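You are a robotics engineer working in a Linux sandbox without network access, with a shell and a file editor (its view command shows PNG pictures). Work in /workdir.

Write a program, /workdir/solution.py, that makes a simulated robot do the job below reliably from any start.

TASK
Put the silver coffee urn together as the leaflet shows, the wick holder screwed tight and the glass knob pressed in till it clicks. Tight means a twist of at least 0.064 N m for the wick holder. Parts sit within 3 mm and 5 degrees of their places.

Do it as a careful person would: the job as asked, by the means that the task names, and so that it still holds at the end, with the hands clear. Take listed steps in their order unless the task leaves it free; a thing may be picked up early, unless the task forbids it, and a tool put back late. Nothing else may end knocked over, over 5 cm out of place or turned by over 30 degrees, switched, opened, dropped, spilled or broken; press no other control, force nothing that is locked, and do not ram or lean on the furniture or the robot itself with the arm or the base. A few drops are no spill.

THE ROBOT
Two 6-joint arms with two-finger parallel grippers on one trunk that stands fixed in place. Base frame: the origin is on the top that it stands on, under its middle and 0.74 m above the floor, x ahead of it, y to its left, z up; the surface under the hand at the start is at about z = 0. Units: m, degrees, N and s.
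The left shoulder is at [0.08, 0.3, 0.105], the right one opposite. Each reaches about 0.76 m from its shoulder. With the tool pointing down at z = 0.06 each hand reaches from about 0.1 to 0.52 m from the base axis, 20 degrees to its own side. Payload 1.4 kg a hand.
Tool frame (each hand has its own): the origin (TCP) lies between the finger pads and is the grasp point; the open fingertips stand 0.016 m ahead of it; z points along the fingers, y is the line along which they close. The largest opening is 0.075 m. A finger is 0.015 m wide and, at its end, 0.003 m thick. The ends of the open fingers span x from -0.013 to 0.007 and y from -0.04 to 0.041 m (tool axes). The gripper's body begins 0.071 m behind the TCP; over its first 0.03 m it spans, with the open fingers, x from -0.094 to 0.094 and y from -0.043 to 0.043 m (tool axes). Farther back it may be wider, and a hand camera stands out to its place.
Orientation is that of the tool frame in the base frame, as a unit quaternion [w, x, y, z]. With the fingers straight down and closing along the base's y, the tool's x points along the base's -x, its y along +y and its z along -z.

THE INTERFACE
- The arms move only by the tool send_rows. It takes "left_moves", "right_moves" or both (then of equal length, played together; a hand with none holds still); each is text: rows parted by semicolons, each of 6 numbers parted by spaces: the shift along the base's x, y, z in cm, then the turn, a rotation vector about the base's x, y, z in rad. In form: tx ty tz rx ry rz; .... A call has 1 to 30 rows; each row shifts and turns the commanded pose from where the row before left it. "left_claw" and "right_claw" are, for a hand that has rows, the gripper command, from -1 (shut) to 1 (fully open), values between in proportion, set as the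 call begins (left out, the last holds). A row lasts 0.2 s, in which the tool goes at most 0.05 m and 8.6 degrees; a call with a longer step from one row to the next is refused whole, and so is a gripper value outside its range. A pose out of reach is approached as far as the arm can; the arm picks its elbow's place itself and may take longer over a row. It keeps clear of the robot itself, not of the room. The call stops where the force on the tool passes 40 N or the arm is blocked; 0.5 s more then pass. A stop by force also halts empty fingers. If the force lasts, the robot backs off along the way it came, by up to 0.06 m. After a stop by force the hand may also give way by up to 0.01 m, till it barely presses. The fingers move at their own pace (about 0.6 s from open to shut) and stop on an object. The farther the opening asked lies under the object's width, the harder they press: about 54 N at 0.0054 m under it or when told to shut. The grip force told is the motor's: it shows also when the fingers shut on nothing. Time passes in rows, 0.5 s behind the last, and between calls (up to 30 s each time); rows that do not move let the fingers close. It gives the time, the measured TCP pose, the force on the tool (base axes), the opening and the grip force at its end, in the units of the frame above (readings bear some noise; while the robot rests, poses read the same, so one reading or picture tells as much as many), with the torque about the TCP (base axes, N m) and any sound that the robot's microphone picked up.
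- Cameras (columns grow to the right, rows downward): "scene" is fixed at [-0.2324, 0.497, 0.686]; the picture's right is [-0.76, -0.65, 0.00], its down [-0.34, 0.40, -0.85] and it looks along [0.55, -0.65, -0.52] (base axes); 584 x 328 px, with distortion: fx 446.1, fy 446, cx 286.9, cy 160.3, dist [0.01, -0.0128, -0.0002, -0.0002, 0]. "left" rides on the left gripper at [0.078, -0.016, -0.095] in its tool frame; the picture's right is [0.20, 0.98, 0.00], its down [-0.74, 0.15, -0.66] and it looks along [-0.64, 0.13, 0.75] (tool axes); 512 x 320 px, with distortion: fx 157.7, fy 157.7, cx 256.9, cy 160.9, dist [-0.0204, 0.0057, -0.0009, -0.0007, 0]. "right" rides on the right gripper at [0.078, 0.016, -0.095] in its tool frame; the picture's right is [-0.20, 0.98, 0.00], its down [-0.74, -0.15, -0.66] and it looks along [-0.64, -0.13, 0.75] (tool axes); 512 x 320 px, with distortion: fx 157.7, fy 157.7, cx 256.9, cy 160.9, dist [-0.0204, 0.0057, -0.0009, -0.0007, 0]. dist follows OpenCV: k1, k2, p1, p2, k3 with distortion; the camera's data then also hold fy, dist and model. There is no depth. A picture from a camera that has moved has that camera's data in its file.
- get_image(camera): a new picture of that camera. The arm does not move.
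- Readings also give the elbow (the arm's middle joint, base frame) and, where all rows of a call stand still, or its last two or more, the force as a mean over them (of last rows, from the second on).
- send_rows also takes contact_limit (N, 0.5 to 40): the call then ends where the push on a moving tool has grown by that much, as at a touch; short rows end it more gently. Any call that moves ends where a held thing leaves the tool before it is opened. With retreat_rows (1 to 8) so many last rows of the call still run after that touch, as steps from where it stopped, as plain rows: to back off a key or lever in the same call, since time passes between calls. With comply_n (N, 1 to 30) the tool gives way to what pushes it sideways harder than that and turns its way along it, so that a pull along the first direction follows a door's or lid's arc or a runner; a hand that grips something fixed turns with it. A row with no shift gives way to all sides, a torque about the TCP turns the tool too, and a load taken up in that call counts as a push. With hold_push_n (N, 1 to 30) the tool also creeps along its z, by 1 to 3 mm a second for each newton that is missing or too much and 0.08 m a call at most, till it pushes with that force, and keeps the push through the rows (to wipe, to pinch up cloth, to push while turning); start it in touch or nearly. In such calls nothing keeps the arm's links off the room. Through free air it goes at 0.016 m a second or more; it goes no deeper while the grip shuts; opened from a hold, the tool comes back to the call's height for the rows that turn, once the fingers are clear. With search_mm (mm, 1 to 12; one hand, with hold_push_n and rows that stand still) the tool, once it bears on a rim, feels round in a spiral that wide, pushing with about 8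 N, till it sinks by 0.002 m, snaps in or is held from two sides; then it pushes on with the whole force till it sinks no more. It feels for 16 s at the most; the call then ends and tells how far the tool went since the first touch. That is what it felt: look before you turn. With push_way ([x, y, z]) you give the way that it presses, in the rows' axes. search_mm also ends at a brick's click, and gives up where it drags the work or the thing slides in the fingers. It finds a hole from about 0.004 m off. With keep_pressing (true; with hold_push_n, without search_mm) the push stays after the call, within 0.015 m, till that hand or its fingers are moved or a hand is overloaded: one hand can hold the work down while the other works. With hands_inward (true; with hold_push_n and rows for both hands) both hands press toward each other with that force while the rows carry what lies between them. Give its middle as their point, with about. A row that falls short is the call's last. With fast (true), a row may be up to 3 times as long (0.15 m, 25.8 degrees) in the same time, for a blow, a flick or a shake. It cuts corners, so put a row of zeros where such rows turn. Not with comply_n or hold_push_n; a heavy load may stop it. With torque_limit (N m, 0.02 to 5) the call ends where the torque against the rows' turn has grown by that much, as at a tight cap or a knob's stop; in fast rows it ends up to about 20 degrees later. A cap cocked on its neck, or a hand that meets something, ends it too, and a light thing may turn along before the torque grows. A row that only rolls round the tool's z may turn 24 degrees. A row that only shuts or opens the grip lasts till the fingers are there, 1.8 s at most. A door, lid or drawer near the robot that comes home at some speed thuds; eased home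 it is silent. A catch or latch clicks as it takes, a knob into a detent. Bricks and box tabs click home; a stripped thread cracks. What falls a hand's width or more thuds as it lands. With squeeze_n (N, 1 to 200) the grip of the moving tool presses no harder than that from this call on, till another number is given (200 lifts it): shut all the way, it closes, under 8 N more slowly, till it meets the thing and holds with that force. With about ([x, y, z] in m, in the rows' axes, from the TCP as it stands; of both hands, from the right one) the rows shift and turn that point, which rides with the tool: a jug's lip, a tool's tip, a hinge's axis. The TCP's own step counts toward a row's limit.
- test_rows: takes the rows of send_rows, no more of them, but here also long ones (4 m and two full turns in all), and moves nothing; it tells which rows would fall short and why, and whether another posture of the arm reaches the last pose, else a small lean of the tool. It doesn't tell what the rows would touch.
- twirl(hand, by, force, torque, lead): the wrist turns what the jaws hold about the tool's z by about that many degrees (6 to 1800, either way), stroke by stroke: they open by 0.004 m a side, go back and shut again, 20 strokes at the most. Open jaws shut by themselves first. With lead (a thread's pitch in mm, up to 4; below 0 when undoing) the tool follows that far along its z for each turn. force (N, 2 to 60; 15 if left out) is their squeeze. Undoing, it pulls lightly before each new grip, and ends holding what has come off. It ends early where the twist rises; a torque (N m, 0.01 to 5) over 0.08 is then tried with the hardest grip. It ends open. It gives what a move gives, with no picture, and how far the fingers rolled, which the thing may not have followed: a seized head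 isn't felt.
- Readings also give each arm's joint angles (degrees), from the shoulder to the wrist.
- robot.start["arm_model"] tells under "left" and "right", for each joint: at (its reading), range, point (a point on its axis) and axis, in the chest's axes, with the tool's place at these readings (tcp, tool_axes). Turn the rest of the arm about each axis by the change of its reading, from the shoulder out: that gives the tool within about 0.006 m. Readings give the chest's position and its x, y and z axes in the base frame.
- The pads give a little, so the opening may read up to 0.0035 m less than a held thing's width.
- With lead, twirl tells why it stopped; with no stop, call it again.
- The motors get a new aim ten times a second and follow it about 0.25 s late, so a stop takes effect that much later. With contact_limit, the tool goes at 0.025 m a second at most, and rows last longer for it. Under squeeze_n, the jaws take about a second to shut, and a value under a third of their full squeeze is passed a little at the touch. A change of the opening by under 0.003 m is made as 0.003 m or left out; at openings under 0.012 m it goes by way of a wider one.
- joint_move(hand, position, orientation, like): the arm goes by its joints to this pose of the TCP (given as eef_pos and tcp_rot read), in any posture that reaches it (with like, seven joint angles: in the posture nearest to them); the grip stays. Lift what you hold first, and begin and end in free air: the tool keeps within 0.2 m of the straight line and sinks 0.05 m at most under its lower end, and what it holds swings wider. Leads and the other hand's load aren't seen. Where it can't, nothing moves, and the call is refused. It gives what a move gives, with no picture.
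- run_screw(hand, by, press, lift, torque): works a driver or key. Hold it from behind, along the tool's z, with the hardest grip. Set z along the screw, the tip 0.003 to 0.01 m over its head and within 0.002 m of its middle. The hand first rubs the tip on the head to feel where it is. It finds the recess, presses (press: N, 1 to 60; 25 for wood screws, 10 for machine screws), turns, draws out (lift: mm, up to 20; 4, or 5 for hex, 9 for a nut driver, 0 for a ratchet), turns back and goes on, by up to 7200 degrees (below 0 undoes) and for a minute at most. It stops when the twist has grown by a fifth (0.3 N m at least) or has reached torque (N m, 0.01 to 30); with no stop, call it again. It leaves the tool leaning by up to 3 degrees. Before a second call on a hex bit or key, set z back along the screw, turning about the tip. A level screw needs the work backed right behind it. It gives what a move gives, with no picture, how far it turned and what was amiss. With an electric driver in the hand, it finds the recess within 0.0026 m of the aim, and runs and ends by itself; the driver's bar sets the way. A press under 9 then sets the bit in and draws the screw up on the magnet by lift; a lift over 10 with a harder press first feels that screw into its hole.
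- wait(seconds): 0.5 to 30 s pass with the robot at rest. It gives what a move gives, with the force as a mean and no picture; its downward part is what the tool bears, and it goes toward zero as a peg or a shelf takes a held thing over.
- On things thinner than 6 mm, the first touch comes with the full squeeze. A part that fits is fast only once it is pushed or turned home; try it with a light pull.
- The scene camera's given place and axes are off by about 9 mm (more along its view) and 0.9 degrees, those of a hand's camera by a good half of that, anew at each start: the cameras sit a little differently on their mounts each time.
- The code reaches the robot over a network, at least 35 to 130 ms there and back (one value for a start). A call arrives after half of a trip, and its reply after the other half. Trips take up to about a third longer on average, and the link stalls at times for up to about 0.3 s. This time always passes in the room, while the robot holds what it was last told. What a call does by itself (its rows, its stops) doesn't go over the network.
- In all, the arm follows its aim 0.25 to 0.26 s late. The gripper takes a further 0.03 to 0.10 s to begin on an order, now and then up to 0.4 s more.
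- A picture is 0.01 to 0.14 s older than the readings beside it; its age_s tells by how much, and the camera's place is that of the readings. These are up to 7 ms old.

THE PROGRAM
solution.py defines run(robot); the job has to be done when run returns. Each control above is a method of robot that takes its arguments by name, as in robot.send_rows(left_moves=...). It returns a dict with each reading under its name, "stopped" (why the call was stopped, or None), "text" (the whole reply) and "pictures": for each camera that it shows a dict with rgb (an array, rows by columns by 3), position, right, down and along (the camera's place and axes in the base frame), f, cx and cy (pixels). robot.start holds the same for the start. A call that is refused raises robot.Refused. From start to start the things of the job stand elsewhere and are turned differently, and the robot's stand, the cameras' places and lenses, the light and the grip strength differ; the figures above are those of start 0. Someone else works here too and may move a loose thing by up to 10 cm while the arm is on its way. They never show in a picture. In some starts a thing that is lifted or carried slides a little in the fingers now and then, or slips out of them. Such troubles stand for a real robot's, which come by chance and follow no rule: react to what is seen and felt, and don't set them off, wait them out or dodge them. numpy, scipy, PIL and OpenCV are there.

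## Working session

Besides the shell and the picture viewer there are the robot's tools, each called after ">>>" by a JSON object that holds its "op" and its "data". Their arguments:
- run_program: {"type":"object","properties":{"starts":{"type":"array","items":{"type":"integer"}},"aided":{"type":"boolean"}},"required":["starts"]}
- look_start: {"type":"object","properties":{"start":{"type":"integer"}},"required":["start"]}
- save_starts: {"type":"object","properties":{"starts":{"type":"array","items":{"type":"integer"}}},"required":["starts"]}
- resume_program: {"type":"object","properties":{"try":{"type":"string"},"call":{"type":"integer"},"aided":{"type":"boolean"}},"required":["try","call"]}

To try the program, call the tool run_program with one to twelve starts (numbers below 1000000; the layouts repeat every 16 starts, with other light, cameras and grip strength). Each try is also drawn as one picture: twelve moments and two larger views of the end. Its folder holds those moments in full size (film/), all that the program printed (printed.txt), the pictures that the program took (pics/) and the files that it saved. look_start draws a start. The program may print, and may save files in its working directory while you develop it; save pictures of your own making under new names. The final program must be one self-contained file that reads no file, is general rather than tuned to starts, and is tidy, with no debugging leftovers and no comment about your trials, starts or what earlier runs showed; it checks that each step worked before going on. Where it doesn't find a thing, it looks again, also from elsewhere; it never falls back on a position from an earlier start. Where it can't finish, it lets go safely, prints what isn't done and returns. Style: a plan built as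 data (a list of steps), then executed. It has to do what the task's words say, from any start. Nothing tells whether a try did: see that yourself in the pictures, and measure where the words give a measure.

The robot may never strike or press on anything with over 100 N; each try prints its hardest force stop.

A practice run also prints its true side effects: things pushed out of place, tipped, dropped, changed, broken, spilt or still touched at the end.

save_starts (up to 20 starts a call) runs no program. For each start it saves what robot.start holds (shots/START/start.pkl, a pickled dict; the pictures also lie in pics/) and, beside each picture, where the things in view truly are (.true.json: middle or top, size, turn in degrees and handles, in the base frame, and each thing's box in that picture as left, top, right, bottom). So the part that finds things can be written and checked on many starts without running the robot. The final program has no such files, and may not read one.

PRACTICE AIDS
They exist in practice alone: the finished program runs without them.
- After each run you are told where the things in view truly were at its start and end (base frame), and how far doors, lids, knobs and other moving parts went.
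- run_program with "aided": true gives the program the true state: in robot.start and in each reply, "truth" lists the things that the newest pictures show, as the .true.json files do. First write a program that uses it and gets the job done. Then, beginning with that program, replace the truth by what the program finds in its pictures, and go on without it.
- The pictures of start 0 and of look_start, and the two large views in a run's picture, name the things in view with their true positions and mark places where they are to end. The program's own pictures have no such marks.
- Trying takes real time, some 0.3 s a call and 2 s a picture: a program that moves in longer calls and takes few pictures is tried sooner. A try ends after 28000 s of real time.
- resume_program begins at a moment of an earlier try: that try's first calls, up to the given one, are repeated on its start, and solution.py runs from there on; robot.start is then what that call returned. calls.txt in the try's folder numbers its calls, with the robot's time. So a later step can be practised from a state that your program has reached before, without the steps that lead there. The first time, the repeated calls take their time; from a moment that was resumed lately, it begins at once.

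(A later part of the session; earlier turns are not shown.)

>>> {"op": "run_program", "data": {"starts": [97,98,100,102,103,104,106,107,108,109,110,111], "aided": true}}

```text
start 97: the program ran to its end; ended at 905 s after 1015 calls; force stops 0; side effects: none; picture: runs/026_start97/film.png
truly, at the start (base frame, m): urn plinth middle [0.328, 0.085, 0.007], turned 3.0 degrees; spirit burner middle [0.228, 0.255, 0.023], turned 95.0 degrees; urn stand middle [0.193, 0.436, 0.036], turned -33.0 degrees; urn pot middle [0.36, 0.336, 0.052], turned -180.0 degrees; pump stem middle [0.395, -0.173, 0.053], turned -54.0 degrees; coffee basket middle [0.258, -0.053, 0.024], turned -157.0 degrees; spreader plate middle [0.296, -0.251, 0.015], turned -16.0 degrees; urn lid middle [0.355, -0.085, 0.025], turned -90.0 degrees; wick holder middle [0.384, 0.244, 0.019], turned -62.0 degrees; glass knob middle [0.203, -0.239, 0.022], turned 139.0 degrees; pot board middle [0.305, 0.315, 0.004], turned -90.0 degrees; folded t-shirt middle [0.565, -0.36, 0.031], turned 91.0 degrees; folded t-shirt middle [0.555, -0.364, 0.01], turned 89.0 degrees; basket board middle [0.305, -0.145, 0.004], turned -90.0 degrees; sailboat t-shirt middle [0.296, -0.497, 0.032], its own corners (two of the hem, then the upper outer ends) [[0.3, -0.576, 0.001], [0.292, -0.504, 0.001], [0.394, -0.448, 0.001], [0.219, -0.552, 0.001]], the middle of its top edge [0.318, -0.413, 0.005], 21% lying open; napkin holder middle [0.558, 0.47, 0.011], turned -90.0 degrees
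truly, at the end (base frame, m): urn plinth middle [0.328, 0.085, 0.007], turned 3.0 degrees; spirit burner middle [0.327, 0.085, 0.023], turned 48.0 degrees; urn stand middle [0.329, 0.085, 0.039], turned -128.0 degrees; urn pot middle [0.34, 0.097, 0.107], turned 136.0 degrees; pump stem middle [0.33, 0.085, 0.112], turned -18.0 degrees; coffee basket middle [0.33, 0.085, 0.125], turned -141.0 degrees; spreader plate middle [0.33, 0.085, 0.148], turned 43.0 degrees; urn lid middle [0.328, 0.085, 0.162], turned -69.0 degrees; glass knob middle [0.328, 0.085, 0.186], turned 114.0 degrees; pot board middle [0.305, 0.315, 0.004], turned -90.0 degrees; sailboat t-shirt middle [0.296, -0.497, 0.032], its own corners (two of the hem, then the upper outer ends) [[0.3, -0.576, 0.001], [0.292, -0.504, 0.001], [0.394, -0.448, 0.001], [0.219, -0.552, 0.001]], the middle of its top edge [0.318, -0.413, 0.005], 21% lying open; basket board middle [0.305, -0.145, 0.004], turned -90.0 degrees; red napkin middle [0.315, 0.664, 0.022], its own corners [[0.302, 0.645, 0.001], [0.382, 0.598, 0.009], [0.361, 0.674, 0.041], [0.213, 0.762, 0.001]], 22% lying open; folded t-shirt middle [0.565, -0.36, 0.031], turned 91.0 degrees; folded t-shirt middle [0.555, -0.364, 0.01], turned 89.0 degrees; napkin holder middle [0.558, 0.47, 0.011], turned -90.0 degrees
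the wick holder is tight: 0.17 N m after 800 degrees
the knob has clicked in at about 16 N

start 98: the program ran to its end; ended at 927 s after 940 calls; force stops 0; side effects: none; picture: runs/026_start98/film.png
truly, at the start (base frame, m): urn plinth middle [0.216, 0.036, 0.007], turned 178.0 degrees; spirit burner middle [0.225, 0.213, 0.023], turned 136.0 degrees; urn stand middle [0.188, 0.374, 0.036], turned 91.0 degrees; urn pot middle [0.35, 0.289, 0.052], turned 180.0 degrees; pump stem middle [0.362, -0.224, 0.053], turned 26.0 degrees; coffee basket middle [0.344, -0.302, 0.024], turned 68.0 degrees; spreader plate middle [0.245, -0.217, 0.015], turned -90.0 degrees; urn lid middle [0.343, -0.121, 0.025], turned 96.0 degrees; wick holder middle [0.217, 0.284, 0.019], turned 162.0 degrees; pot board middle [0.294, 0.267, 0.004], turned -90.0 degrees; basket board middle [0.305, -0.195, 0.004], turned -90.0 degrees; folded t-shirt middle [0.565, -0.41, 0.031], turned 91.0 degrees; folded t-shirt middle [0.555, -0.414, 0.01], turned 89.0 degrees; napkin holder middle [0.558, 0.42, 0.011], turned -90.0 degrees; sailboat t-shirt middle [0.296, -0.547, 0.032], its own corners (two of the hem, then the upper outer ends) [[0.3, -0.626, 0.001], [0.292, -0.554, 0.001], [0.394, -0.498, 0.001], [0.219, -0.602, 0.001]], the middle of its top edge [0.318, -0.463, 0.005], 21% lying open; urn leaflet middle [0.56, -0.01, 0.133], turned -95.0 degrees
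truly, at the end (base frame, m): urn plinth middle [0.216, 0.036, 0.007], turned 178.0 degrees; spirit burner middle [0.215, 0.036, 0.023], turned 51.0 degrees; urn stand middle [0.215, 0.037, 0.039], turned -33.0 degrees; urn pot middle [0.225, 0.049, 0.107], turned 144.0 degrees; pump stem middle [0.215, 0.036, 0.112], turned 82.0 degrees; spreader plate middle [0.216, 0.036, 0.148], turned -49.0 degrees; urn lid middle [0.215, 0.036, 0.162], turned 130.0 degrees; glass knob middle [0.215, 0.036, 0.186], turned -72.0 degrees; pot board middle [0.294, 0.267, 0.004], turned -90.0 degrees; sailboat t-shirt middle [0.296, -0.547, 0.032], its own corners (two of the hem, then the upper outer ends) [[0.3, -0.626, 0.001], [0.292, -0.554, 0.001], [0.394, -0.498, 0.001], [0.219, -0.602, 0.001]], the middle of its top edge [0.318, -0.463, 0.005], 21% lying open; basket board middle [0.305, -0.195, 0.004], turned -90.0 degrees; red napkin middle [0.315, 0.614, 0.022], its own corners [[0.302, 0.595, 0.001], [0.382, 0.548, 0.009], [0.361, 0.624, 0.041], [0.213, 0.712, 0.001]], 22% lying open; folded t-shirt middle [0.565, -0.41, 0.031], turned 91.0 degrees; folded t-shirt middle [0.555, -0.414, 0.01], turned 89.0 degrees; napkin holder middle [0.558, 0.42, 0.011], turned -90.0 degrees; gallery rail middle [0.57, 0.58, 0.021], turned 0.0 degrees
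the wick holder is tight: 0.14 N m after 800 degrees
the knob has clicked in at about 19 N

start 100: the program ran to its end; ended at 843 s after 825 calls; force stops 0; side effects: none; picture: runs/026_start100/film.png
truly, at the start (base frame, m): urn plinth middle [0.265, 0.085, 0.007], turned -90.0 degrees; spirit burner middle [0.205, 0.199, 0.023], turned 123.0 degrees; urn stand middle [0.187, 0.409, 0.036], turned 21.0 degrees; urn pot middle [0.36, 0.336, 0.052], turned -180.0 degrees; pump stem middle [0.399, -0.185, 0.053], turned -32.0 degrees; coffee basket middle [0.257, -0.041, 0.024], turned -24.0 degrees; spreader plate middle [0.211, -0.227, 0.015], turned -71.0 degrees; urn lid middle [0.355, -0.085, 0.025], turned -90.0 degrees; wick holder middle [0.225, 0.273, 0.019], turned -47.0 degrees; glass knob middle [0.282, -0.189, 0.022], turned -111.0 degrees; pot board middle [0.305, 0.315, 0.004], turned -90.0 degrees; folded t-shirt middle [0.565, -0.36, 0.031], turned 91.0 degrees; folded t-shirt middle [0.555, -0.364, 0.01], turned 89.0 degrees; basket board middle [0.305, -0.145, 0.004], turned -90.0 degrees; sailboat t-shirt middle [0.296, -0.497, 0.032], its own corners (two of the hem, then the upper outer ends) [[0.3, -0.576, 0.001], [0.292, -0.504, 0.001], [0.394, -0.448, 0.001], [0.219, -0.552, 0.001]], the middle of its top edge [0.318, -0.413, 0.005], 21% lying open; napkin holder middle [0.558, 0.47, 0.011], turned -90.0 degrees
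truly, at the end (base frame, m): urn plinth middle [0.265, 0.085, 0.007], turned -90.0 degrees; spirit burner middle [0.265, 0.084, 0.023], turned 43.0 degrees; urn stand middle [0.266, 0.085, 0.039], turned -105.0 degrees; urn pot middle [0.269, 0.101, 0.107], turned 168.0 degrees; pump stem middle [0.266, 0.085, 0.112], turned 7.0 degrees; spreader plate middle [0.266, 0.086, 0.148], turned 2.0 degrees; urn lid middle [0.265, 0.084, 0.162], turned -64.0 degrees; glass knob middle [0.265, 0.084, 0.186], turned -82.0 degrees; pot board middle [0.305, 0.315, 0.004], turned -90.0 degrees; sailboat t-shirt middle [0.296, -0.497, 0.032], its own corners (two of the hem, then the upper outer ends) [[0.3, -0.576, 0.001], [0.292, -0.504, 0.001], [0.394, -0.448, 0.001], [0.219, -0.552, 0.001]], the middle of its top edge [0.318, -0.413, 0.005], 21% lying open; basket board middle [0.305, -0.145, 0.004], turned -90.0 degrees; red napkin middle [0.315, 0.664, 0.022], its own corners [[0.302, 0.645, 0.001], [0.382, 0.598, 0.009], [0.361, 0.674, 0.041], [0.213, 0.762, 0.001]], 22% lying open; folded t-shirt middle [0.565, -0.36, 0.031], turned 91.0 degrees; folded t-shirt middle [0.555, -0.364, 0.01], turned 89.0 degrees; napkin holder middle [0.558, 0.47, 0.011], turned -90.0 degrees; gallery rail middle [0.57, 0.63, 0.021], turned 0.0 degrees
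the wick holder is tight: 0.17 N m after 780 degrees
the knob has clicked in at about 19 N

start 102: the program ran to its end; ended at 1627 s after 1511 calls; force stops 0; side effects: none; picture: runs/026_start102/film.png
truly, at the start (base frame, m): urn plinth middle [0.286, 0.085, 0.007], turned 18.0 degrees; spirit burner middle [0.224, 0.217, 0.023], turned -178.0 degrees; urn stand middle [0.252, 0.369, 0.039], turned -89.0 degrees; urn pot middle [0.358, 0.334, 0.052], turned -179.0 degrees; pump stem middle [0.329, -0.22, 0.053], turned 47.0 degrees; coffee basket middle [0.248, -0.042, 0.024], turned 97.0 degrees; spreader plate middle [0.228, -0.23, 0.015], turned -154.0 degrees; urn lid middle [0.355, -0.085, 0.025], turned -90.0 degrees; wick holder middle [0.309, 0.234, 0.019], turned -89.0 degrees; glass knob middle [0.43, -0.177, 0.014], turned -91.0 degrees; pot board middle [0.303, 0.312, 0.004], turned -89.0 degrees; folded t-shirt middle [0.565, -0.36, 0.031], turned 91.0 degrees; folded t-shirt middle [0.555, -0.364, 0.01], turned 89.0 degrees; basket board middle [0.305, -0.145, 0.004], turned -90.0 degrees; sailboat t-shirt middle [0.296, -0.497, 0.032], its own corners (two of the hem, then the upper outer ends) [[0.3, -0.576, 0.001], [0.292, -0.504, 0.001], [0.394, -0.448, 0.001], [0.219, -0.552, 0.001]], the middle of its top edge [0.318, -0.413, 0.005], 21% lying open; napkin holder middle [0.558, 0.47, 0.011], turned -90.0 degrees
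truly, at the end (base frame, m): urn plinth middle [0.286, 0.085, 0.007], turned 18.0 degrees; spirit burner middle [0.286, 0.085, 0.023], turned 56.0 degrees; urn stand middle [0.287, 0.085, 0.039], turned -139.0 degrees; urn pot middle [0.3, 0.096, 0.107], turned 129.0 degrees; urn lid middle [0.287, 0.084, 0.162], turned -58.0 degrees; glass knob middle [0.288, 0.083, 0.189], turned 80.0 degrees; sailboat t-shirt middle [0.296, -0.497, 0.032], its own corners (two of the hem, then the upper outer ends) [[0.3, -0.576, 0.001], [0.292, -0.504, 0.001], [0.394, -0.448, 0.001], [0.219, -0.552, 0.001]], the middle of its top edge [0.318, -0.413, 0.005], 21% lying open; pot board middle [0.304, 0.312, 0.004], turned -89.0 degrees; basket board middle [0.305, -0.145, 0.004], turned -90.0 degrees; red napkin middle [0.315, 0.664, 0.022], its own corners [[0.302, 0.645, 0.001], [0.382, 0.598, 0.009], [0.361, 0.674, 0.041], [0.213, 0.762, 0.001]], 22% lying open; folded t-shirt middle [0.565, -0.36, 0.031], turned 91.0 degrees; folded t-shirt middle [0.555, -0.364, 0.01], turned 89.0 degrees; napkin holder middle [0.558, 0.47, 0.011], turned -90.0 degrees; urn leaflet middle [0.565, 0.086, 0.133], turned -88.0 degrees; gallery rail middle [0.57, 0.63, 0.021], turned 0.0 degrees
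the wick holder is tight: 0.15 N m after 860 degrees
press the knob: the knob doesn't click
press the knob: the right arm has stopped: stopped in row 1 (right hand): the arm was blocked (hand on something outside); the commanded pose is now the measured one
press the knob: the knob doesn't click
press the knob: the knob doesn't click
press the knob: the knob doesn't click
press the knob: the knob doesn't click
not done:

start 103: the program ran to its end; ended at 1189 s after 1287 calls; force stops 0; side effects: none; picture: runs/026_start103/film.png
truly, at the start (base frame, m): urn plinth middle [0.318, 0.09, 0.007], turned -166.0 degrees; spirit burner middle [0.189, 0.207, 0.02], turned 107.0 degrees; urn stand middle [0.255, 0.373, 0.039], turned -90.0 degrees; urn pot middle [0.36, 0.336, 0.052], turned -180.0 degrees; pump stem middle [0.36, -0.165, 0.053], turned 26.0 degrees; coffee basket middle [0.239, -0.052, 0.024], turned 159.0 degrees; spreader plate middle [0.204, -0.159, 0.015], turned -54.0 degrees; urn lid middle [0.343, -0.07, 0.025], turned 88.0 degrees; wick holder middle [0.358, 0.228, 0.019], turned -98.0 degrees; pot board middle [0.305, 0.315, 0.004], turned -90.0 degrees; folded t-shirt middle [0.565, -0.36, 0.031], turned 91.0 degrees; folded t-shirt middle [0.555, -0.364, 0.01], turned 89.0 degrees; basket board middle [0.305, -0.145, 0.004], turned -90.0 degrees; sailboat t-shirt middle [0.296, -0.497, 0.032], its own corners (two of the hem, then the upper outer ends) [[0.3, -0.576, 0.001], [0.292, -0.504, 0.001], [0.394, -0.448, 0.001], [0.219, -0.552, 0.001]], the middle of its top edge [0.318, -0.413, 0.005], 21% lying open; napkin holder middle [0.558, 0.47, 0.011], turned -90.0 degrees; urn leaflet middle [0.567, 0.052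, 0.133], turned -90.0 degrees
truly, at the end (base frame, m): urn plinth middle [0.318, 0.09, 0.007], turned -166.0 degrees; spirit burner middle [0.318, 0.09, 0.023], turned -100.0 degrees; urn stand middle [0.317, 0.09, 0.039], turned -142.0 degrees; urn pot middle [0.329, 0.1, 0.107], turned 134.0 degrees; pump stem middle [0.317, 0.09, 0.112], turned 61.0 degrees; urn lid middle [0.318, 0.089, 0.162], turned 111.0 degrees; wick holder middle [0.318, 0.09, 0.04], turned -133.0 degrees; glass knob middle [0.318, 0.089, 0.186], turned 72.0 degrees; pot board middle [0.305, 0.315, 0.004], turned -90.0 degrees; sailboat t-shirt middle [0.296, -0.497, 0.032], its own corners (two of the hem, then the upper outer ends) [[0.3, -0.576, 0.001], [0.292, -0.504, 0.001], [0.394, -0.448, 0.001], [0.219, -0.552, 0.001]], the middle of its top edge [0.318, -0.413, 0.005], 21% lying open; basket board middle [0.305, -0.145, 0.004], turned -90.0 degrees; red napkin middle [0.315, 0.664, 0.022], its own corners [[0.302, 0.645, 0.001], [0.382, 0.598, 0.009], [0.361, 0.674, 0.041], [0.213, 0.762, 0.001]], 22% lying open; folded t-shirt middle [0.565, -0.36, 0.031], turned 91.0 degrees; folded t-shirt middle [0.555, -0.364, 0.01], turned 89.0 degrees; napkin holder middle [0.558, 0.47, 0.011], turned -90.0 degrees; gallery rail middle [0.57, 0.63, 0.021], turned 0.0 degrees
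place the burner: the left arm has stopped: stopped in row 3 (left hand): the held thing left the tool; the commanded pose is now the measured one
the wick holder is tight: 0.14 N m after 780 degrees
the knob has clicked in at about 19 N

start 104: the program ran to its end; ended at 859 s after 841 calls; force stops 0; side effects: none; picture: runs/026_start104/film.png
truly, at the start (base frame, m): urn plinth middle [0.219, 0.085, 0.007], turned -142.0 degrees; spirit burner middle [0.258, 0.241, 0.023], turned 94.0 degrees; urn stand middle [0.192, 0.4, 0.037], turned 76.0 degrees; urn pot middle [0.353, 0.338, 0.052], turned -179.0 degrees; pump stem middle [0.203, -0.233, 0.053], turned 83.0 degrees; coffee basket middle [0.204, -0.064, 0.024], turned 106.0 degrees; spreader plate middle [0.367, -0.226, 0.015], turned 81.0 degrees; urn lid middle [0.329, -0.073, 0.025], turned -117.0 degrees; wick holder middle [0.367, 0.213, 0.019], turned -74.0 degrees; glass knob middle [0.239, -0.145, 0.022], turned -32.0 degrees; pot board middle [0.298, 0.316, 0.004], turned -89.0 degrees; folded t-shirt middle [0.565, -0.36, 0.031], turned 91.0 degrees; folded t-shirt middle [0.555, -0.364, 0.01], turned 89.0 degrees; basket board middle [0.305, -0.145, 0.004], turned -90.0 degrees; sailboat t-shirt middle [0.296, -0.497, 0.032], its own corners (two of the hem, then the upper outer ends) [[0.3, -0.576, 0.001], [0.292, -0.504, 0.001], [0.394, -0.448, 0.001], [0.219, -0.552, 0.001]], the middle of its top edge [0.318, -0.413, 0.005], 21% lying open; napkin holder middle [0.558, 0.47, 0.011], turned -90.0 degrees
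truly, at the end (base frame, m): urn plinth middle [0.219, 0.085, 0.007], turned -142.0 degrees; spirit burner middle [0.219, 0.084, 0.023], turned -101.0 degrees; urn stand middle [0.218, 0.085, 0.039], turned -43.0 degrees; urn pot middle [0.229, 0.096, 0.107], turned 140.0 degrees; pump stem middle [0.218, 0.083, 0.112], turned 141.0 degrees; spreader plate middle [0.219, 0.084, 0.148], turned 134.0 degrees; urn lid middle [0.217, 0.083, 0.162], turned -84.0 degrees; glass knob middle [0.217, 0.083, 0.186], turned -3.0 degrees; pot board middle [0.298, 0.316, 0.004], turned -89.0 degrees; sailboat t-shirt middle [0.296, -0.497, 0.032], its own corners (two of the hem, then the upper outer ends) [[0.3, -0.576, 0.001], [0.292, -0.504, 0.001], [0.394, -0.448, 0.001], [0.219, -0.552, 0.001]], the middle of its top edge [0.318, -0.413, 0.005], 21% lying open; basket board middle [0.305, -0.145, 0.004], turned -90.0 degrees; red napkin middle [0.315, 0.664, 0.022], its own corners [[0.302, 0.645, 0.001], [0.382, 0.598, 0.009], [0.361, 0.674, 0.041], [0.213, 0.762, 0.001]], 22% lying open; folded t-shirt middle [0.565, -0.36, 0.031], turned 91.0 degrees; folded t-shirt middle [0.555, -0.364, 0.01], turned 89.0 degrees; napkin holder middle [0.558, 0.47, 0.011], turned -90.0 degrees; gallery rail middle [0.57, 0.63, 0.021], turned 0.0 degrees
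the wick holder is tight: 0.15 N m after 920 degrees
the knob has clicked in at about 16 N

start 106: the program ran to its end; ended at 896 s after 821 calls; force stops 0; side effects: none; picture: runs/026_start106/film.png
truly, at the start (base frame, m): urn plinth middle [0.224, -0.343, 0.007], turned 86.0 degrees; spirit burner middle [0.204, -0.154, 0.023], turned -139.0 degrees; urn stand middle [0.22, -0.048, 0.039], turned -83.0 degrees; urn pot middle [0.329, -0.07, 0.052], turned -173.0 degrees; pump stem middle [0.371, -0.654, 0.053], turned 105.0 degrees; coffee basket middle [0.23, -0.479, 0.024], turned 5.0 degrees; spreader plate middle [0.245, -0.567, 0.015], turned -90.0 degrees; urn lid middle [0.346, -0.489, 0.025], turned 115.0 degrees; wick holder middle [0.332, -0.164, 0.019], turned 79.0 degrees; glass knob middle [0.241, -0.645, 0.022], turned -98.0 degrees; red napkin middle [0.315, 0.264, 0.022], its own corners [[0.302, 0.245, 0.001], [0.382, 0.198, 0.009], [0.361, 0.274, 0.041], [0.213, 0.362, 0.001]], 22% lying open; gallery rail middle [0.57, 0.316, 0.021], turned 0.0 degrees; gallery rail middle [0.57, 0.273, 0.021], turned 0.0 degrees; gallery rail middle [0.57, 0.359, 0.021], turned 0.0 degrees; gallery rail middle [0.57, 0.23, 0.021], turned 0.0 degrees; basket board middle [0.305, -0.545, 0.004], turned -90.0 degrees
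truly, at the end (base frame, m): urn plinth middle [0.225, -0.343, 0.007], turned 86.0 degrees; spirit burner middle [0.225, -0.343, 0.023], turned -178.0 degrees; urn stand middle [0.225, -0.343, 0.039], turned -167.0 degrees; urn pot middle [0.241, -0.341, 0.107], turned 98.0 degrees; urn lid middle [0.224, -0.343, 0.162], turned 144.0 degrees; glass knob middle [0.224, -0.343, 0.186], turned -49.0 degrees; red napkin middle [0.315, 0.264, 0.022], its own corners [[0.302, 0.245, 0.001], [0.382, 0.198, 0.009], [0.361, 0.274, 0.041], [0.213, 0.362, 0.001]], 22% lying open; basket board middle [0.305, -0.545, 0.004], turned -90.0 degrees; gallery rail middle [0.57, 0.359, 0.021], turned 0.0 degrees; gallery rail middle [0.57, 0.316, 0.021], turned 0.0 degrees; gallery rail middle [0.57, 0.273, 0.021], turned 0.0 degrees; gallery rail middle [0.57, 0.23, 0.021], turned 0.0 degrees; urn leaflet middle [0.57, -0.313, 0.133], turned -81.0 degrees; pot board middle [0.277, -0.099, 0.004], turned -83.0 degrees
place the burner: the burner is not where it was
the wick holder is tight: 0.14 N m after 800 degrees
the knob has clicked in at about 19 N

start 107: the program ran to its end; ended at 924 s after 928 calls; force stops 0; side effects: none; picture: runs/026_start107/film.png
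truly, at the start (base frame, m): urn plinth middle [0.222, 0.019, 0.007], turned -90.0 degrees; spirit burner middle [0.208, 0.195, 0.023], turned -38.0 degrees; urn stand middle [0.194, 0.369, 0.036], turned 174.0 degrees; urn pot middle [0.36, 0.286, 0.052], turned -180.0 degrees; pump stem middle [0.381, -0.276, 0.053], turned 85.0 degrees; coffee basket middle [0.252, -0.134, 0.024], turned -136.0 degrees; urn lid middle [0.355, -0.135, 0.025], turned -90.0 degrees; wick holder middle [0.29, 0.153, 0.019], turned -126.0 degrees; glass knob middle [0.323, -0.259, 0.022], turned -62.0 degrees; pot board middle [0.305, 0.265, 0.004], turned -90.0 degrees; basket board middle [0.305, -0.195, 0.004], turned -90.0 degrees; folded t-shirt middle [0.565, -0.41, 0.031], turned 91.0 degrees; folded t-shirt middle [0.555, -0.414, 0.01], turned 89.0 degrees; napkin holder middle [0.558, 0.42, 0.011], turned -90.0 degrees; sailboat t-shirt middle [0.296, -0.547, 0.032], its own corners (two of the hem, then the upper outer ends) [[0.3, -0.626, 0.001], [0.292, -0.554, 0.001], [0.394, -0.498, 0.001], [0.219, -0.602, 0.001]], the middle of its top edge [0.318, -0.463, 0.005], 21% lying open; red napkin middle [0.315, 0.614, 0.022], its own corners [[0.302, 0.595, 0.001], [0.382, 0.548, 0.009], [0.361, 0.624, 0.041], [0.213, 0.712, 0.001]], 22% lying open
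truly, at the end (base frame, m): urn plinth middle [0.222, 0.019, 0.007], turned -90.0 degrees; spirit burner middle [0.222, 0.018, 0.023], turned -148.0 degrees; urn stand middle [0.221, 0.018, 0.039], turned 44.0 degrees; urn pot middle [0.232, 0.03, 0.107], turned 138.0 degrees; pump stem middle [0.221, 0.018, 0.112], turned 140.0 degrees; coffee basket middle [0.221, 0.018, 0.125], turned -111.0 degrees; spreader plate middle [0.221, 0.018, 0.148], turned 85.0 degrees; urn lid middle [0.22, 0.017, 0.162], turned -55.0 degrees; glass knob middle [0.22, 0.017, 0.186], turned -13.0 degrees; pot board middle [0.305, 0.265, 0.004], turned -90.0 degrees; sailboat t-shirt middle [0.296, -0.547, 0.032], its own corners (two of the hem, then the upper outer ends) [[0.3, -0.626, 0.001], [0.292, -0.554, 0.001], [0.394, -0.498, 0.001], [0.219, -0.602, 0.001]], the middle of its top edge [0.318, -0.463, 0.005], 21% lying open; basket board middle [0.305, -0.195, 0.004], turned -90.0 degrees; red napkin middle [0.315, 0.614, 0.022], its own corners [[0.302, 0.595, 0.001], [0.382, 0.548, 0.009], [0.361, 0.624, 0.041], [0.213, 0.712, 0.001]], 22% lying open; folded t-shirt middle [0.565, -0.41, 0.031], turned 91.0 degrees; napkin holder middle [0.558, 0.42, 0.011], turned -90.0 degrees; folded t-shirt middle [0.555, -0.414, 0.01], turned 89.0 degrees
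the wick holder is tight: 0.14 N m after 800 degrees
the knob has clicked in at about 16 N

start 108: the program ran to its end; ended at 1021 s after 1003 calls; force stops 0; side effects: none; picture: runs/026_start108/film.png
truly, at the start (base frame, m): urn plinth middle [0.232, 0.083, 0.007], turned -75.0 degrees; spirit burner middle [0.221, 0.216, 0.023], turned -171.0 degrees; urn stand middle [0.214, 0.387, 0.039], turned -77.0 degrees; urn pot middle [0.325, 0.375, 0.052], turned -167.0 degrees; pump stem middle [0.37, -0.23, 0.053], turned -90.0 degrees; coffee basket middle [0.245, -0.07, 0.024], turned -90.0 degrees; spreader plate middle [0.196, -0.174, 0.014], turned -172.0 degrees; urn lid middle [0.349, -0.13, 0.025], turned -180.0 degrees; wick holder middle [0.288, 0.233, 0.019], turned 113.0 degrees; glass knob middle [0.127, -0.226, 0.014], turned -125.0 degrees; pot board middle [0.276, 0.341, 0.004], turned -77.0 degrees; folded t-shirt middle [0.565, -0.36, 0.031], turned 91.0 degrees; folded t-shirt middle [0.555, -0.364, 0.01], turned 89.0 degrees; basket board middle [0.305, -0.145, 0.004], turned -90.0 degrees; sailboat t-shirt middle [0.296, -0.497, 0.032], its own corners (two of the hem, then the upper outer ends) [[0.3, -0.576, 0.001], [0.292, -0.504, 0.001], [0.394, -0.448, 0.001], [0.219, -0.552, 0.001]], the middle of its top edge [0.318, -0.413, 0.005], 21% lying open; napkin holder middle [0.558, 0.47, 0.011], turned -90.0 degrees
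truly, at the end (base frame, m): urn plinth middle [0.232, 0.083, 0.007], turned -75.0 degrees; spirit burner middle [0.231, 0.083, 0.023], turned 143.0 degrees; urn stand middle [0.232, 0.083, 0.039], turned -157.0 degrees; urn pot middle [0.247, 0.088, 0.107], turned 108.0 degrees; pump stem middle [0.232, 0.083, 0.112], turned -31.0 degrees; coffee basket middle [0.233, 0.083, 0.125], turned -82.0 degrees; spreader plate middle [0.233, 0.084, 0.148], turned 108.0 degrees; urn lid middle [0.231, 0.083, 0.162], turned -140.0 degrees; glass knob middle [0.231, 0.083, 0.186], turned -37.0 degrees; pot board middle [0.276, 0.341, 0.004], turned -77.0 degrees; sailboat t-shirt middle [0.296, -0.497, 0.032], its own corners (two of the hem, then the upper outer ends) [[0.3, -0.576, 0.001], [0.292, -0.504, 0.001], [0.394, -0.448, 0.001], [0.219, -0.552, 0.001]], the middle of its top edge [0.318, -0.413, 0.005], 21% lying open; basket board middle [0.305, -0.145, 0.004], turned -90.0 degrees; red napkin middle [0.315, 0.664, 0.022], its own corners [[0.302, 0.645, 0.001], [0.382, 0.598, 0.009], [0.361, 0.674, 0.041], [0.213, 0.762, 0.001]], 22% lying open; folded t-shirt middle [0.565, -0.36, 0.031], turned 91.0 degrees; folded t-shirt middle [0.555, -0.364, 0.01], turned 89.0 degrees; napkin holder middle [0.558, 0.47, 0.011], turned -90.0 degrees
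the wick holder is tight: 0.14 N m after 780 degrees
the knob has clicked in at about 19 N

start 109: the program ran to its end; ended at 1016 s after 900 calls; force stops 0; side effects: none; picture: runs/026_start109/film.png
truly, at the start (base frame, m): urn plinth middle [0.268, 0.09, 0.007], turned -8.0 degrees; spirit burner middle [0.152, 0.23, 0.023], turned 65.0 degrees; urn stand middle [0.205, 0.373, 0.039], turned -90.0 degrees; urn pot middle [0.31, 0.336, 0.052], turned -180.0 degrees; pump stem middle [0.167, -0.126, 0.053], turned -9.0 degrees; coffee basket middle [0.162, -0.051, 0.024], turned -63.0 degrees; spreader plate middle [0.144, -0.22, 0.014], turned -10.0 degrees; urn lid middle [0.276, -0.147, 0.025], turned 95.0 degrees; wick holder middle [0.298, 0.243, 0.019], turned -64.0 degrees; folded t-shirt middle [0.515, -0.36, 0.031], turned 91.0 degrees; folded t-shirt middle [0.505, -0.364, 0.01], turned 89.0 degrees; pot board middle [0.255, 0.315, 0.004], turned -90.0 degrees; napkin holder middle [0.508, 0.47, 0.011], turned -90.0 degrees; basket board middle [0.251, -0.154, 0.004], turned -88.0 degrees; sailboat t-shirt middle [0.246, -0.497, 0.032], its own corners (two of the hem, then the upper outer ends) [[0.25, -0.576, 0.001], [0.242, -0.504, 0.001], [0.344, -0.448, 0.001], [0.169, -0.552, 0.001]], the middle of its top edge [0.268, -0.413, 0.005], 21% lying open; urn leaflet middle [0.513, -0.003, 0.133], turned -99.0 degrees
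truly, at the end (base frame, m): urn plinth middle [0.268, 0.09, 0.007], turned -8.0 degrees; spirit burner middle [0.268, 0.09, 0.023], turned 20.0 degrees; urn stand middle [0.269, 0.09, 0.039], turned -128.0 degrees; urn pot middle [0.28, 0.102, 0.107], turned 139.0 degrees; pump stem middle [0.269, 0.091, 0.112], turned 1.0 degrees; coffee basket middle [0.27, 0.091, 0.125], turned -72.0 degrees; spreader plate middle [0.269, 0.091, 0.148], turned 80.0 degrees; urn lid middle [0.269, 0.09, 0.162], turned 124.0 degrees; glass knob middle [0.269, 0.09, 0.186], turned 12.0 degrees; pot board middle [0.255, 0.315, 0.004], turned -90.0 degrees; sailboat t-shirt middle [0.246, -0.497, 0.032], its own corners (two of the hem, then the upper outer ends) [[0.25, -0.576, 0.001], [0.242, -0.504, 0.001], [0.344, -0.448, 0.001], [0.169, -0.552, 0.001]], the middle of its top edge [0.268, -0.413, 0.005], 21% lying open; basket board middle [0.251, -0.154, 0.004], turned -88.0 degrees; folded t-shirt middle [0.515, -0.36, 0.031], turned 91.0 degrees; folded t-shirt middle [0.505, -0.364, 0.01], turned 89.0 degrees; napkin holder middle [0.508, 0.47, 0.011], turned -90.0 degrees; red napkin middle [0.265, 0.664, 0.022], its own corners [[0.252, 0.645, 0.001], [0.332, 0.598, 0.009], [0.311, 0.674, 0.041], [0.163, 0.762, 0.001]], 22% lying open
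place the wick holder: the fingers have missed the wick holder
the wick holder is tight: 0.17 N m after 780 degrees
the knob has clicked in at about 16 N

start 110: the program ran to its end; ended at 1425 s after 1210 calls; force stops 0; side effects: none; picture: runs/026_start110/film.png
truly, at the start (base frame, m): urn plinth middle [0.267, 0.103, 0.007], turned -91.0 degrees; spirit burner middle [0.198, 0.213, 0.023], turned 25.0 degrees; urn stand middle [0.197, 0.36, 0.039], turned 96.0 degrees; urn pot middle [0.353, 0.341, 0.052], turned 179.0 degrees; pump stem middle [0.227, -0.255, 0.053], turned -8.0 degrees; coffee basket middle [0.188, -0.042, 0.022], turned 8.0 degrees; spreader plate middle [0.245, -0.167, 0.015], turned -90.0 degrees; urn lid middle [0.334, -0.059, 0.025], turned 162.0 degrees; wick holder middle [0.337, 0.209, 0.019], turned 138.0 degrees; glass knob middle [0.309, -0.165, 0.022], turned -51.0 degrees; pot board middle [0.297, 0.321, 0.004], turned -91.0 degrees; folded t-shirt middle [0.565, -0.36, 0.031], turned 91.0 degrees; folded t-shirt middle [0.555, -0.364, 0.01], turned 89.0 degrees; basket board middle [0.305, -0.145, 0.004], turned -90.0 degrees; sailboat t-shirt middle [0.296, -0.497, 0.032], its own corners (two of the hem, then the upper outer ends) [[0.3, -0.576, 0.001], [0.292, -0.504, 0.001], [0.394, -0.448, 0.001], [0.219, -0.552, 0.001]], the middle of its top edge [0.318, -0.413, 0.005], 21% lying open; urn leaflet middle [0.565, 0.102, 0.133], turned -85.0 degrees
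truly, at the end (base frame, m): urn plinth middle [0.267, 0.103, 0.007], turned -91.0 degrees; spirit burner middle [0.267, 0.102, 0.023], turned 154.0 degrees; urn stand middle [0.267, 0.102, 0.039], turned 37.0 degrees; urn pot middle [0.281, 0.111, 0.107], turned 124.0 degrees; pump stem middle [0.267, 0.103, 0.112], turned 63.0 degrees; coffee basket middle [0.268, 0.103, 0.125], turned -64.0 degrees; spreader plate middle [0.268, 0.103, 0.148], turned -52.0 degrees; urn lid middle [0.267, 0.102, 0.162], turned 178.0 degrees; glass knob middle [0.267, 0.102, 0.186], turned -17.0 degrees; pot board middle [0.297, 0.321, 0.004], turned -91.0 degrees; sailboat t-shirt middle [0.296, -0.497, 0.032], its own corners (two of the hem, then the upper outer ends) [[0.3, -0.576, 0.001], [0.292, -0.504, 0.001], [0.394, -0.448, 0.001], [0.219, -0.552, 0.001]], the middle of its top edge [0.318, -0.413, 0.005], 21% lying open; basket board middle [0.305, -0.145, 0.004], turned -90.0 degrees; red napkin middle [0.315, 0.664, 0.022], its own corners [[0.302, 0.645, 0.001], [0.382, 0.598, 0.009], [0.361, 0.674, 0.041], [0.213, 0.762, 0.001]], 22% lying open; folded t-shirt middle [0.565, -0.36, 0.031], turned 91.0 degrees; folded t-shirt middle [0.555, -0.364, 0.01], turned 89.0 degrees; napkin holder middle [0.558, 0.47, 0.011], turned -90.0 degrees
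the wick holder is tight: 0.21 N m after 920 degrees
place the stand: the left arm has stopped: stopped in row 5 (left hand): the held thing left the tool; the commanded pose is now the measured one
place the basket: the basket doesn't go into its seat
the knob has clicked in at about 19 N

start 111: the program ran to its end; ended at 1422 s after 1400 calls; force stops 0; side effects: none; picture: runs/026_start111/film.png
truly, at the start (base frame, m): urn plinth middle [0.272, 0.085, 0.007], turned -176.0 degrees; spirit burner middle [0.219, 0.216, 0.023], turned 100.0 degrees; urn stand middle [0.233, 0.364, 0.039], turned -93.0 degrees; urn pot middle [0.335, 0.321, 0.052], turned 177.0 degrees; pump stem middle [0.301, -0.232, 0.053], turned -90.0 degrees; coffee basket middle [0.234, -0.088, 0.024], turned -81.0 degrees; spreader plate middle [0.214, -0.231, 0.015], turned -21.0 degrees; urn lid middle [0.355, -0.085, 0.025], turned -90.0 degrees; wick holder middle [0.322, 0.233, 0.019], turned 17.0 degrees; glass knob middle [0.4, -0.172, 0.022], turned 142.0 degrees; pot board middle [0.279, 0.303, 0.004], turned -93.0 degrees; folded t-shirt middle [0.565, -0.36, 0.031], turned 91.0 degrees; folded t-shirt middle [0.555, -0.364, 0.01], turned 89.0 degrees; basket board middle [0.305, -0.145, 0.004], turned -90.0 degrees; sailboat t-shirt middle [0.296, -0.497, 0.032], its own corners (two of the hem, then the upper outer ends) [[0.3, -0.576, 0.001], [0.292, -0.504, 0.001], [0.394, -0.448, 0.001], [0.219, -0.552, 0.001]], the middle of its top edge [0.318, -0.413, 0.005], 21% lying open; napkin holder middle [0.558, 0.47, 0.011], turned -90.0 degrees
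truly, at the end (base frame, m): urn plinth middle [0.273, 0.085, 0.007], turned -176.0 degrees; spirit burner middle [0.273, 0.084, 0.023], turned 35.0 degrees; urn stand middle [0.273, 0.084, 0.039], turned -149.0 degrees; urn pot middle [0.287, 0.093, 0.107], turned 121.0 degrees; urn lid middle [0.273, 0.083, 0.162], turned -69.0 degrees; glass knob middle [0.275, 0.083, 0.189], turned 32.0 degrees; pot board middle [0.28, 0.303, 0.004], turned -93.0 degrees; sailboat t-shirt middle [0.296, -0.497, 0.032], its own corners (two of the hem, then the upper outer ends) [[0.3, -0.576, 0.001], [0.292, -0.504, 0.001], [0.394, -0.448, 0.001], [0.219, -0.552, 0.001]], the middle of its top edge [0.318, -0.413, 0.005], 21% lying open; basket board middle [0.305, -0.145, 0.004], turned -90.0 degrees; red napkin middle [0.315, 0.664, 0.022], its own corners [[0.302, 0.645, 0.001], [0.382, 0.598, 0.009], [0.361, 0.674, 0.041], [0.213, 0.762, 0.001]], 22% lying open; folded t-shirt middle [0.565, -0.36, 0.031], turned 91.0 degrees; folded t-shirt middle [0.555, -0.364, 0.01], turned 89.0 degrees; napkin holder middle [0.558, 0.47, 0.011], turned -90.0 degrees; gallery rail middle [0.57, 0.63, 0.021], turned 0.0 degrees
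the wick holder is tight: 0.14 N m after 780 degrees
press the knob: the knob doesn't click
press the knob: the right arm has stopped: stopped in row 1 (right hand): the arm was blocked (hand on something outside); the commanded pose is now the measured one
press the knob: the knob doesn't click
press the knob: the knob doesn't click
press the knob: the knob doesn't click
press the knob: the knob doesn't click
not done:
```

```bash
cd /workdir; n=$(grep -n "grasp knob" runs/026_start111/log.txt | head -1 | cut -d: -f1); tail -n +$((n-2)) runs/026_start111/log.txt | grep -v CHECKPOINT | head -52 | sed -e 's/ T \[.*//' -e 's/^\[\([0-9]*\) [0-9]*s\]/\1/' | cut -c1-165
```

```text
665 inspect knob score 0.82 [80. 80.] at [ 395.6 -176.9 4.1] tilt 0.0 moved [-0.9 0. 1.9] [0. 0. 0.] true@665 [ 400. -172. 22.] yaw 142.0 tilt 0
699 KNOB tilt 0 bearing 0 score 0.609 lead 0.011 [ 395.6 -177.7 15.9] dist [ 86.3 87.1 133.1 106.9 168.9] true@699 [ 400. -172. 22.] yaw 142.0 tilt 0
705 grasp knob right 26.6 pitch 25 [ 20.4 8.3 119.5 27.4 -0.2 -0.4]
709 hover knob score 0.60 [69.] at [ 395.4 -177.4 2.3] tilt 0.0 moved [-0.2 0.2 -0.1] [0. 0. 0.] true@709 [ 400. -172. 22.] yaw 142.0 tilt 0
713 held knob score 0.68 [65.] at [ 3.6 -0.2 29.5] tilt 154.9 moved [-2.3 -0.2 5.4] [0. 0. 0.] 
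714 placing knob 0.56 tilt 0 [276.1 81.6 170.8] [61. 25.3 57. 72.7 -0.4 -0.9]
748 held knob score 0.78 [70.] at [ 3. -0.9 28.9] tilt 154.9 moved [-0.6 -0.7 -0.6] [0. 0. 0.] 
748 base lid score 0.72 [72.] at [275.4 81.8 142.7] tilt 1.1 moved [-0.2 0.1 -0.1] [-0. 0.1 -0. ] true@748 [273. 85. 162.] yaw -69.0 tilt 0
750 held knob score 0.43 [52.] at [ 3.1 -0.8 29.1] tilt 154.9 moved [0.2 0.1 0.1] [0. 0. 0.] 
750 base lid score 0.70 [70.] at [274.7 82.1 142.6] tilt 1.0 moved [-0.7 0.3 -0.2] [-0. -0. 0.] true@750 [273. 85. 162.] yaw -69.0 tilt 0
753  gap [0.1 0.3 7.8] lag [-0.2 0.1 -1.6] F [2.6, 5.8, 3.4]
754  gap [-0.5 -0. 2.4] lag [-0.8 -0.2 -2. ] F [1.3, 2.8, 2.4]
755  gap [-0.6 0.8 2. ] lag [-0.9 0.5 2.6] F [-1.8, -3.0, -2.8]
755 LEFT knob [0. 0. 0.] 2.0
766  free 0.63 tilt 0.7, seated 0.66
766 inspect knob score 0.66 [68. 76.] at [276. 82.1 171.1] tilt 1.0 moved [ 1.6 -1.4 -1.9] [-0.6 1. 0. ] true@766 [273. 85. 190.] yaw -179.0 tilt 28
766 SEAT knob [0.9 0.1 0.6] tilt 0.0 true@766 [273. 85. 190.] yaw -179.0 tilt 28 | true@766 [272. 85. 162.] yaw -69.0 tilt 0
770  gap [-0.1 0.5 2.8] lag [-0.1 0.5 2.9] F [1.1, 1.2, 2.8]
771  gap [0.1 0.2 2.4] lag [0.1 0.2 7.6] F [2.3, 4.0, 5.9]
771 TOUCH 2.4 [61. 20.5 61.8 66.4 -0.1 -0.2] 30.0
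772 N 4
772  gap [-0.1 -0.2 2. ] lag [ 3.9 7.3 17.2] F [0.0, 0.6, 4.7]
773 N 7
773  gap [-0.2 -0.1 1.5] lag [ 6.4 14.1 29.1] F [1.8, 1.7, 7.1]
774 N 10
774  gap [ 0.1 -0.5 0.4] lag [10.3 20.5 40. ] F [-2.7, -3.6, 5.0]
775 N 13
775  gap [-0.7 -1.6 -0.4] lag [13.4 26.3 50.1] F [-1.1, -1.6, 11.1]
776 N 16
776  gap [-1.6 -1.5 -0.9] lag [16.5 33.7 60.1] F [-0.3, 1.1, 15.3]
777 N 19
777  gap [-1.9 -1.7 -1.7] lag [21.2 40.7 69. ] F [0.2, -0.3, 17.0]
778 N 22
778  gap [-2.6 -2.5 -4.2] lag [24.8 47.8 75.5] F [-0.9, -2.1, 17.6]
779 N 25
779  gap [-2.5 -2.5 -5.3] lag [29.3 55.8 82.7] F [0.7, 0.9, 23.0]
780 N 28
780  gap [-2.8 -1.8 -9.1] lag [33.5 64.7 86.5] F [0.9, 4.3, 26.5]
781 N 31
781  gap [-2.8 -2.1 -9.7] lag [37.5 73. 92.7] F [1.0, 1.7, 27.3]
782 N 34
782  gap [ -2.9 -2.4 -10.4] lag [42. 81.1 98.2] F [0.1, 0.7, 29.4]
783 N 37
783  gap [ -3. -2.4 -11.1] lag [ 46.4 89.5 102.9] F [-2.0, -2.7, 28.4]
783 TROUBLE press knob the knob doesn't click
784   true@784 [274. 85. 189.] yaw 179.0 tilt 44
785  !! stopped in row 1 (right hand): the arm was blocked (hand on something outside); the commanded pose is now the measured one {} 
785 TROUBLE press knob the right arm has stopped: stopped in row 1 (right hand): the arm was blocked (hand on something outside); the commanded pose is now the measu
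786   true@786 [274. 84. 189.] yaw 155.0 tilt 57
798  free 0.68 tilt 1.0, seated 0.68
798 inspect knob score 0.68 [79. 67.] at [276.1 81.5 170.8] tilt 1.0 moved [ 0.1 -0.6 -0.3] [-0. 0. 0.] true@798 [274. 84. 189.] yaw 166.0 tilt 49
801 grasp knob left 26.6 pitch 25 [-45.5 -3.8 93. 66.7 1.8 4.8]
```

```bash
cd /workdir && for s in 111 102; do echo == $s; n=$(grep -n "grasp knob" runs/026_start$s/log.txt | head -1 | cut -d: -f1); tail -n +$((n-1)) runs/026_start$s/log.txt | grep -e KNOB -e "grasp" -e "held" -e LEFT -e SEAT -e TROUBLE -e placing| sed -e 's/^\[\([0-9]*\) [0-9]*s\]/\1/' -e 's/ | true.*//' -e 's/ \[0. 0. 0.\] $//' -e 's/dist \[[^]]*\]//' -e 's/true@[0-9]*//' -e 's/knob //' | cut -c1-112 | tail -n +$([ $s = 111 ] && echo 10 || echo 1) | head -$([ $s = 111 ] && echo 26 || echo 24); done
```

```text
== 111
785 TROUBLE press the right arm has stopped: stopped in row 1 (right hand): the arm was blocked (hand on somethi
801 grasp left 26.6 pitch 25 [-45.5 -3.8 93. 66.7 1.8 4.8]
810 held score 0.21 [36.] at [ 3.9 -0.1 23.4] tilt 155.0 moved [-1.1 -0.1 -0.8]
811 placing 1.26 tilt 0 [309.2 288.7 5.1] [ -2.8 -15.2 141. 29. -0. 0.2]
872 KNOB tilt 90 bearing 50 score 0.639 lead 0.022 [364.2 245.7 16.7]   [361. 250. 22.] yaw 133.0 tilt 90
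881 grasp left 26.6 pitch 75 [ 1.9 27.4 97.3 65.4 -11. 47.1]
890 held score 0.64 [63.] at [11.8 1.8 19.7] tilt 104.9 moved [-2.3 1.8 5.1]
891 placing 11.38 tilt 55 [281.6 287.5 12.3] [ -0.7 -6.7 130.8 57.7 -19.8 -95.7]
944 KNOB tilt 54 bearing -110 score 0.747 lead 0.023 [280.3 282.6 19. ]   [276. 285. 22.] yaw -14.0 tilt 52
954 grasp left 26.6 pitch 45 [-23.4 -7. 135.5 52. 9.1 -86.5]
965 held score 0.71 [65.] at [ 9.7 0. 21.2] tilt 135.0 moved [0. 0. 0.]
966 placing 2.66 tilt 5 [308.2 289.3 5.9] [ 9.4 -23.2 150.7 20.4 -25.5 -34.7]
1019 KNOB tilt 0 bearing 0 score 0.806 lead 0.025 [313.2 287.6 17.1]   [309. 291. 22.] yaw 66.0 tilt 0
1024 grasp left 26.6 pitch 20 [ -3.4 -9.3 135.6 33.6 1.2 3.2]
1035 held score 0.76 [68.] at [ 3.5 0.5 27.6] tilt 159.9 moved [-1.4 0.5 2.9]
1036 placing 0.84 tilt 0 [275.3 82. 170.5] [-45.1 -0.2 88.2 72. -1.6 -4.6]
1113 held score 0.66 [64.] at [ 0.9 1.3 32.7] tilt 159.9 moved [-2.6 0.8 5.1]
1115 held score 0.46 [53.] at [ 0.9 1. 32.7] tilt 159.9 moved [-0.1 -0.4 0. ]
1120 LEFT [0. 0. 0.] -1.9
1133 SEAT [ 0.5 -0.4 0.2] tilt 0.0  [273. 83. 189.] yaw 22.0 tilt 30
1155 TROUBLE press the knob doesn't click
1168 SEAT [ 0.5 -0.3 0.2] tilt 0.0  [273. 83. 189.] yaw 23.0 tilt 28
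1184 TROUBLE press the knob doesn't click
1201 grasp left 26.6 pitch 25 [-45.7 -3.5 92.7 66.6 1.8 5. ]
1209 held score 0.63 [63.] at [ 3.2 0.1 29.9] tilt 155.0 moved [-2.5 0.1 5.2]
1210 placing 0.65 tilt 0 [309.2 288.7 5.1] [ -3.1 -16.7 141. 30.5 0.3 0.4]
== 102
759 KNOB tilt 90 bearing 0 score 0.622 lead 0.044 [ 437.4 -174.2 5.7]   [ 430. -177. 14.] yaw -91.0 tilt 90
763 grasp right 26.6 pitch 95 [ 17. 35.6 82.4 57.4 -1.4 -17. ]
773 held score 0.75 [68.] at [11.3 -0.6 14.7] tilt 85.1 moved [-2.4 -0.6 5.2]
774 placing 11.92 tilt 55 [ 291.7 -125.5 9.7] [ 22.5 15.1 113.5 65.1 38.1 111.3]
819 KNOB tilt 54 bearing 150 score 0.782 lead 0.030 [ 285. -124.4 16.5]   [ 276. -126. 22.] yaw -59.0 tilt 53
823 grasp right 26.6 pitch 25 [ 63.8 8.2 129.9 44.2 -28.8 85.6]
833 held score 0.70 [66.] at [ 5.9 -0.1 24.4] tilt 154.9 moved [ 0.6 -0.1 0.4]
834 placing 0.63 tilt 0 [ 312. -176.4 3. ] [ 25.8 -8.2 136.3 26.9 0.2 0.2]
882 KNOB tilt 0 bearing 0 score 0.745 lead 0.024 [ 314. -175.9 15. ]   [ 306. -178. 22.] yaw -171.0 tilt 0
886 grasp right 26.6 pitch 30 [ 24.9 -11.8 141.2 20.9 2.6 4.4]
894 held score 0.74 [68.] at [ 3.9 -0.7 29.5] tilt 150.1 moved [-2.1 -0.7 5.4]
895 placing 0.63 tilt 0 [297. 87.5 168.9] [58.4 22. 64.4 63.8 0.8 1.3]
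924 held score 0.68 [65.] at [ 3.5 -0.7 29.2] tilt 150.1 moved [-0.4 -0.1 -0.3]
926 held score 0.42 [52.] at [ 3.5 0.3 31.4] tilt 150.1 moved [0.1 1. 2.2]
935 LEFT [0. 0. 0.] -0.6
946 SEAT [0.7 1.3 0.4] tilt 0.0  [288. 86. 189.] yaw -170.0 tilt 64
964 TROUBLE press the knob doesn't click
966 TROUBLE press the right arm has stopped: stopped in row 1 (right hand): the arm was blocked (hand on somethi
982 grasp left 26.6 pitch 25 [-41.3 -2.2 91.4 66.6 0.2 1.5]
991 held score 0.43 [53.] at [ 2.4 0.3 29.9] tilt 155.0 moved [-2.8 0.3 5. ]
992 placing 0.44 tilt 0 [292.6 286.5 3.8] [ -3. -21.7 144.1 32.4 0. -0.3]
1042 KNOB tilt 54 bearing 90 score 0.731 lead 0.036 [289.4 284.9 17.1]   [283. 284. 22.] yaw -115.0 tilt 53
1047 grasp left 26.6 pitch 25 [ 25.8 9.4 128. 56. -26. 61. ]
1056 held score 0.75 [68.] at [ 5.6 0.6 24.5] tilt 154.8 moved [ 0.1 0.6 -0. ]
```

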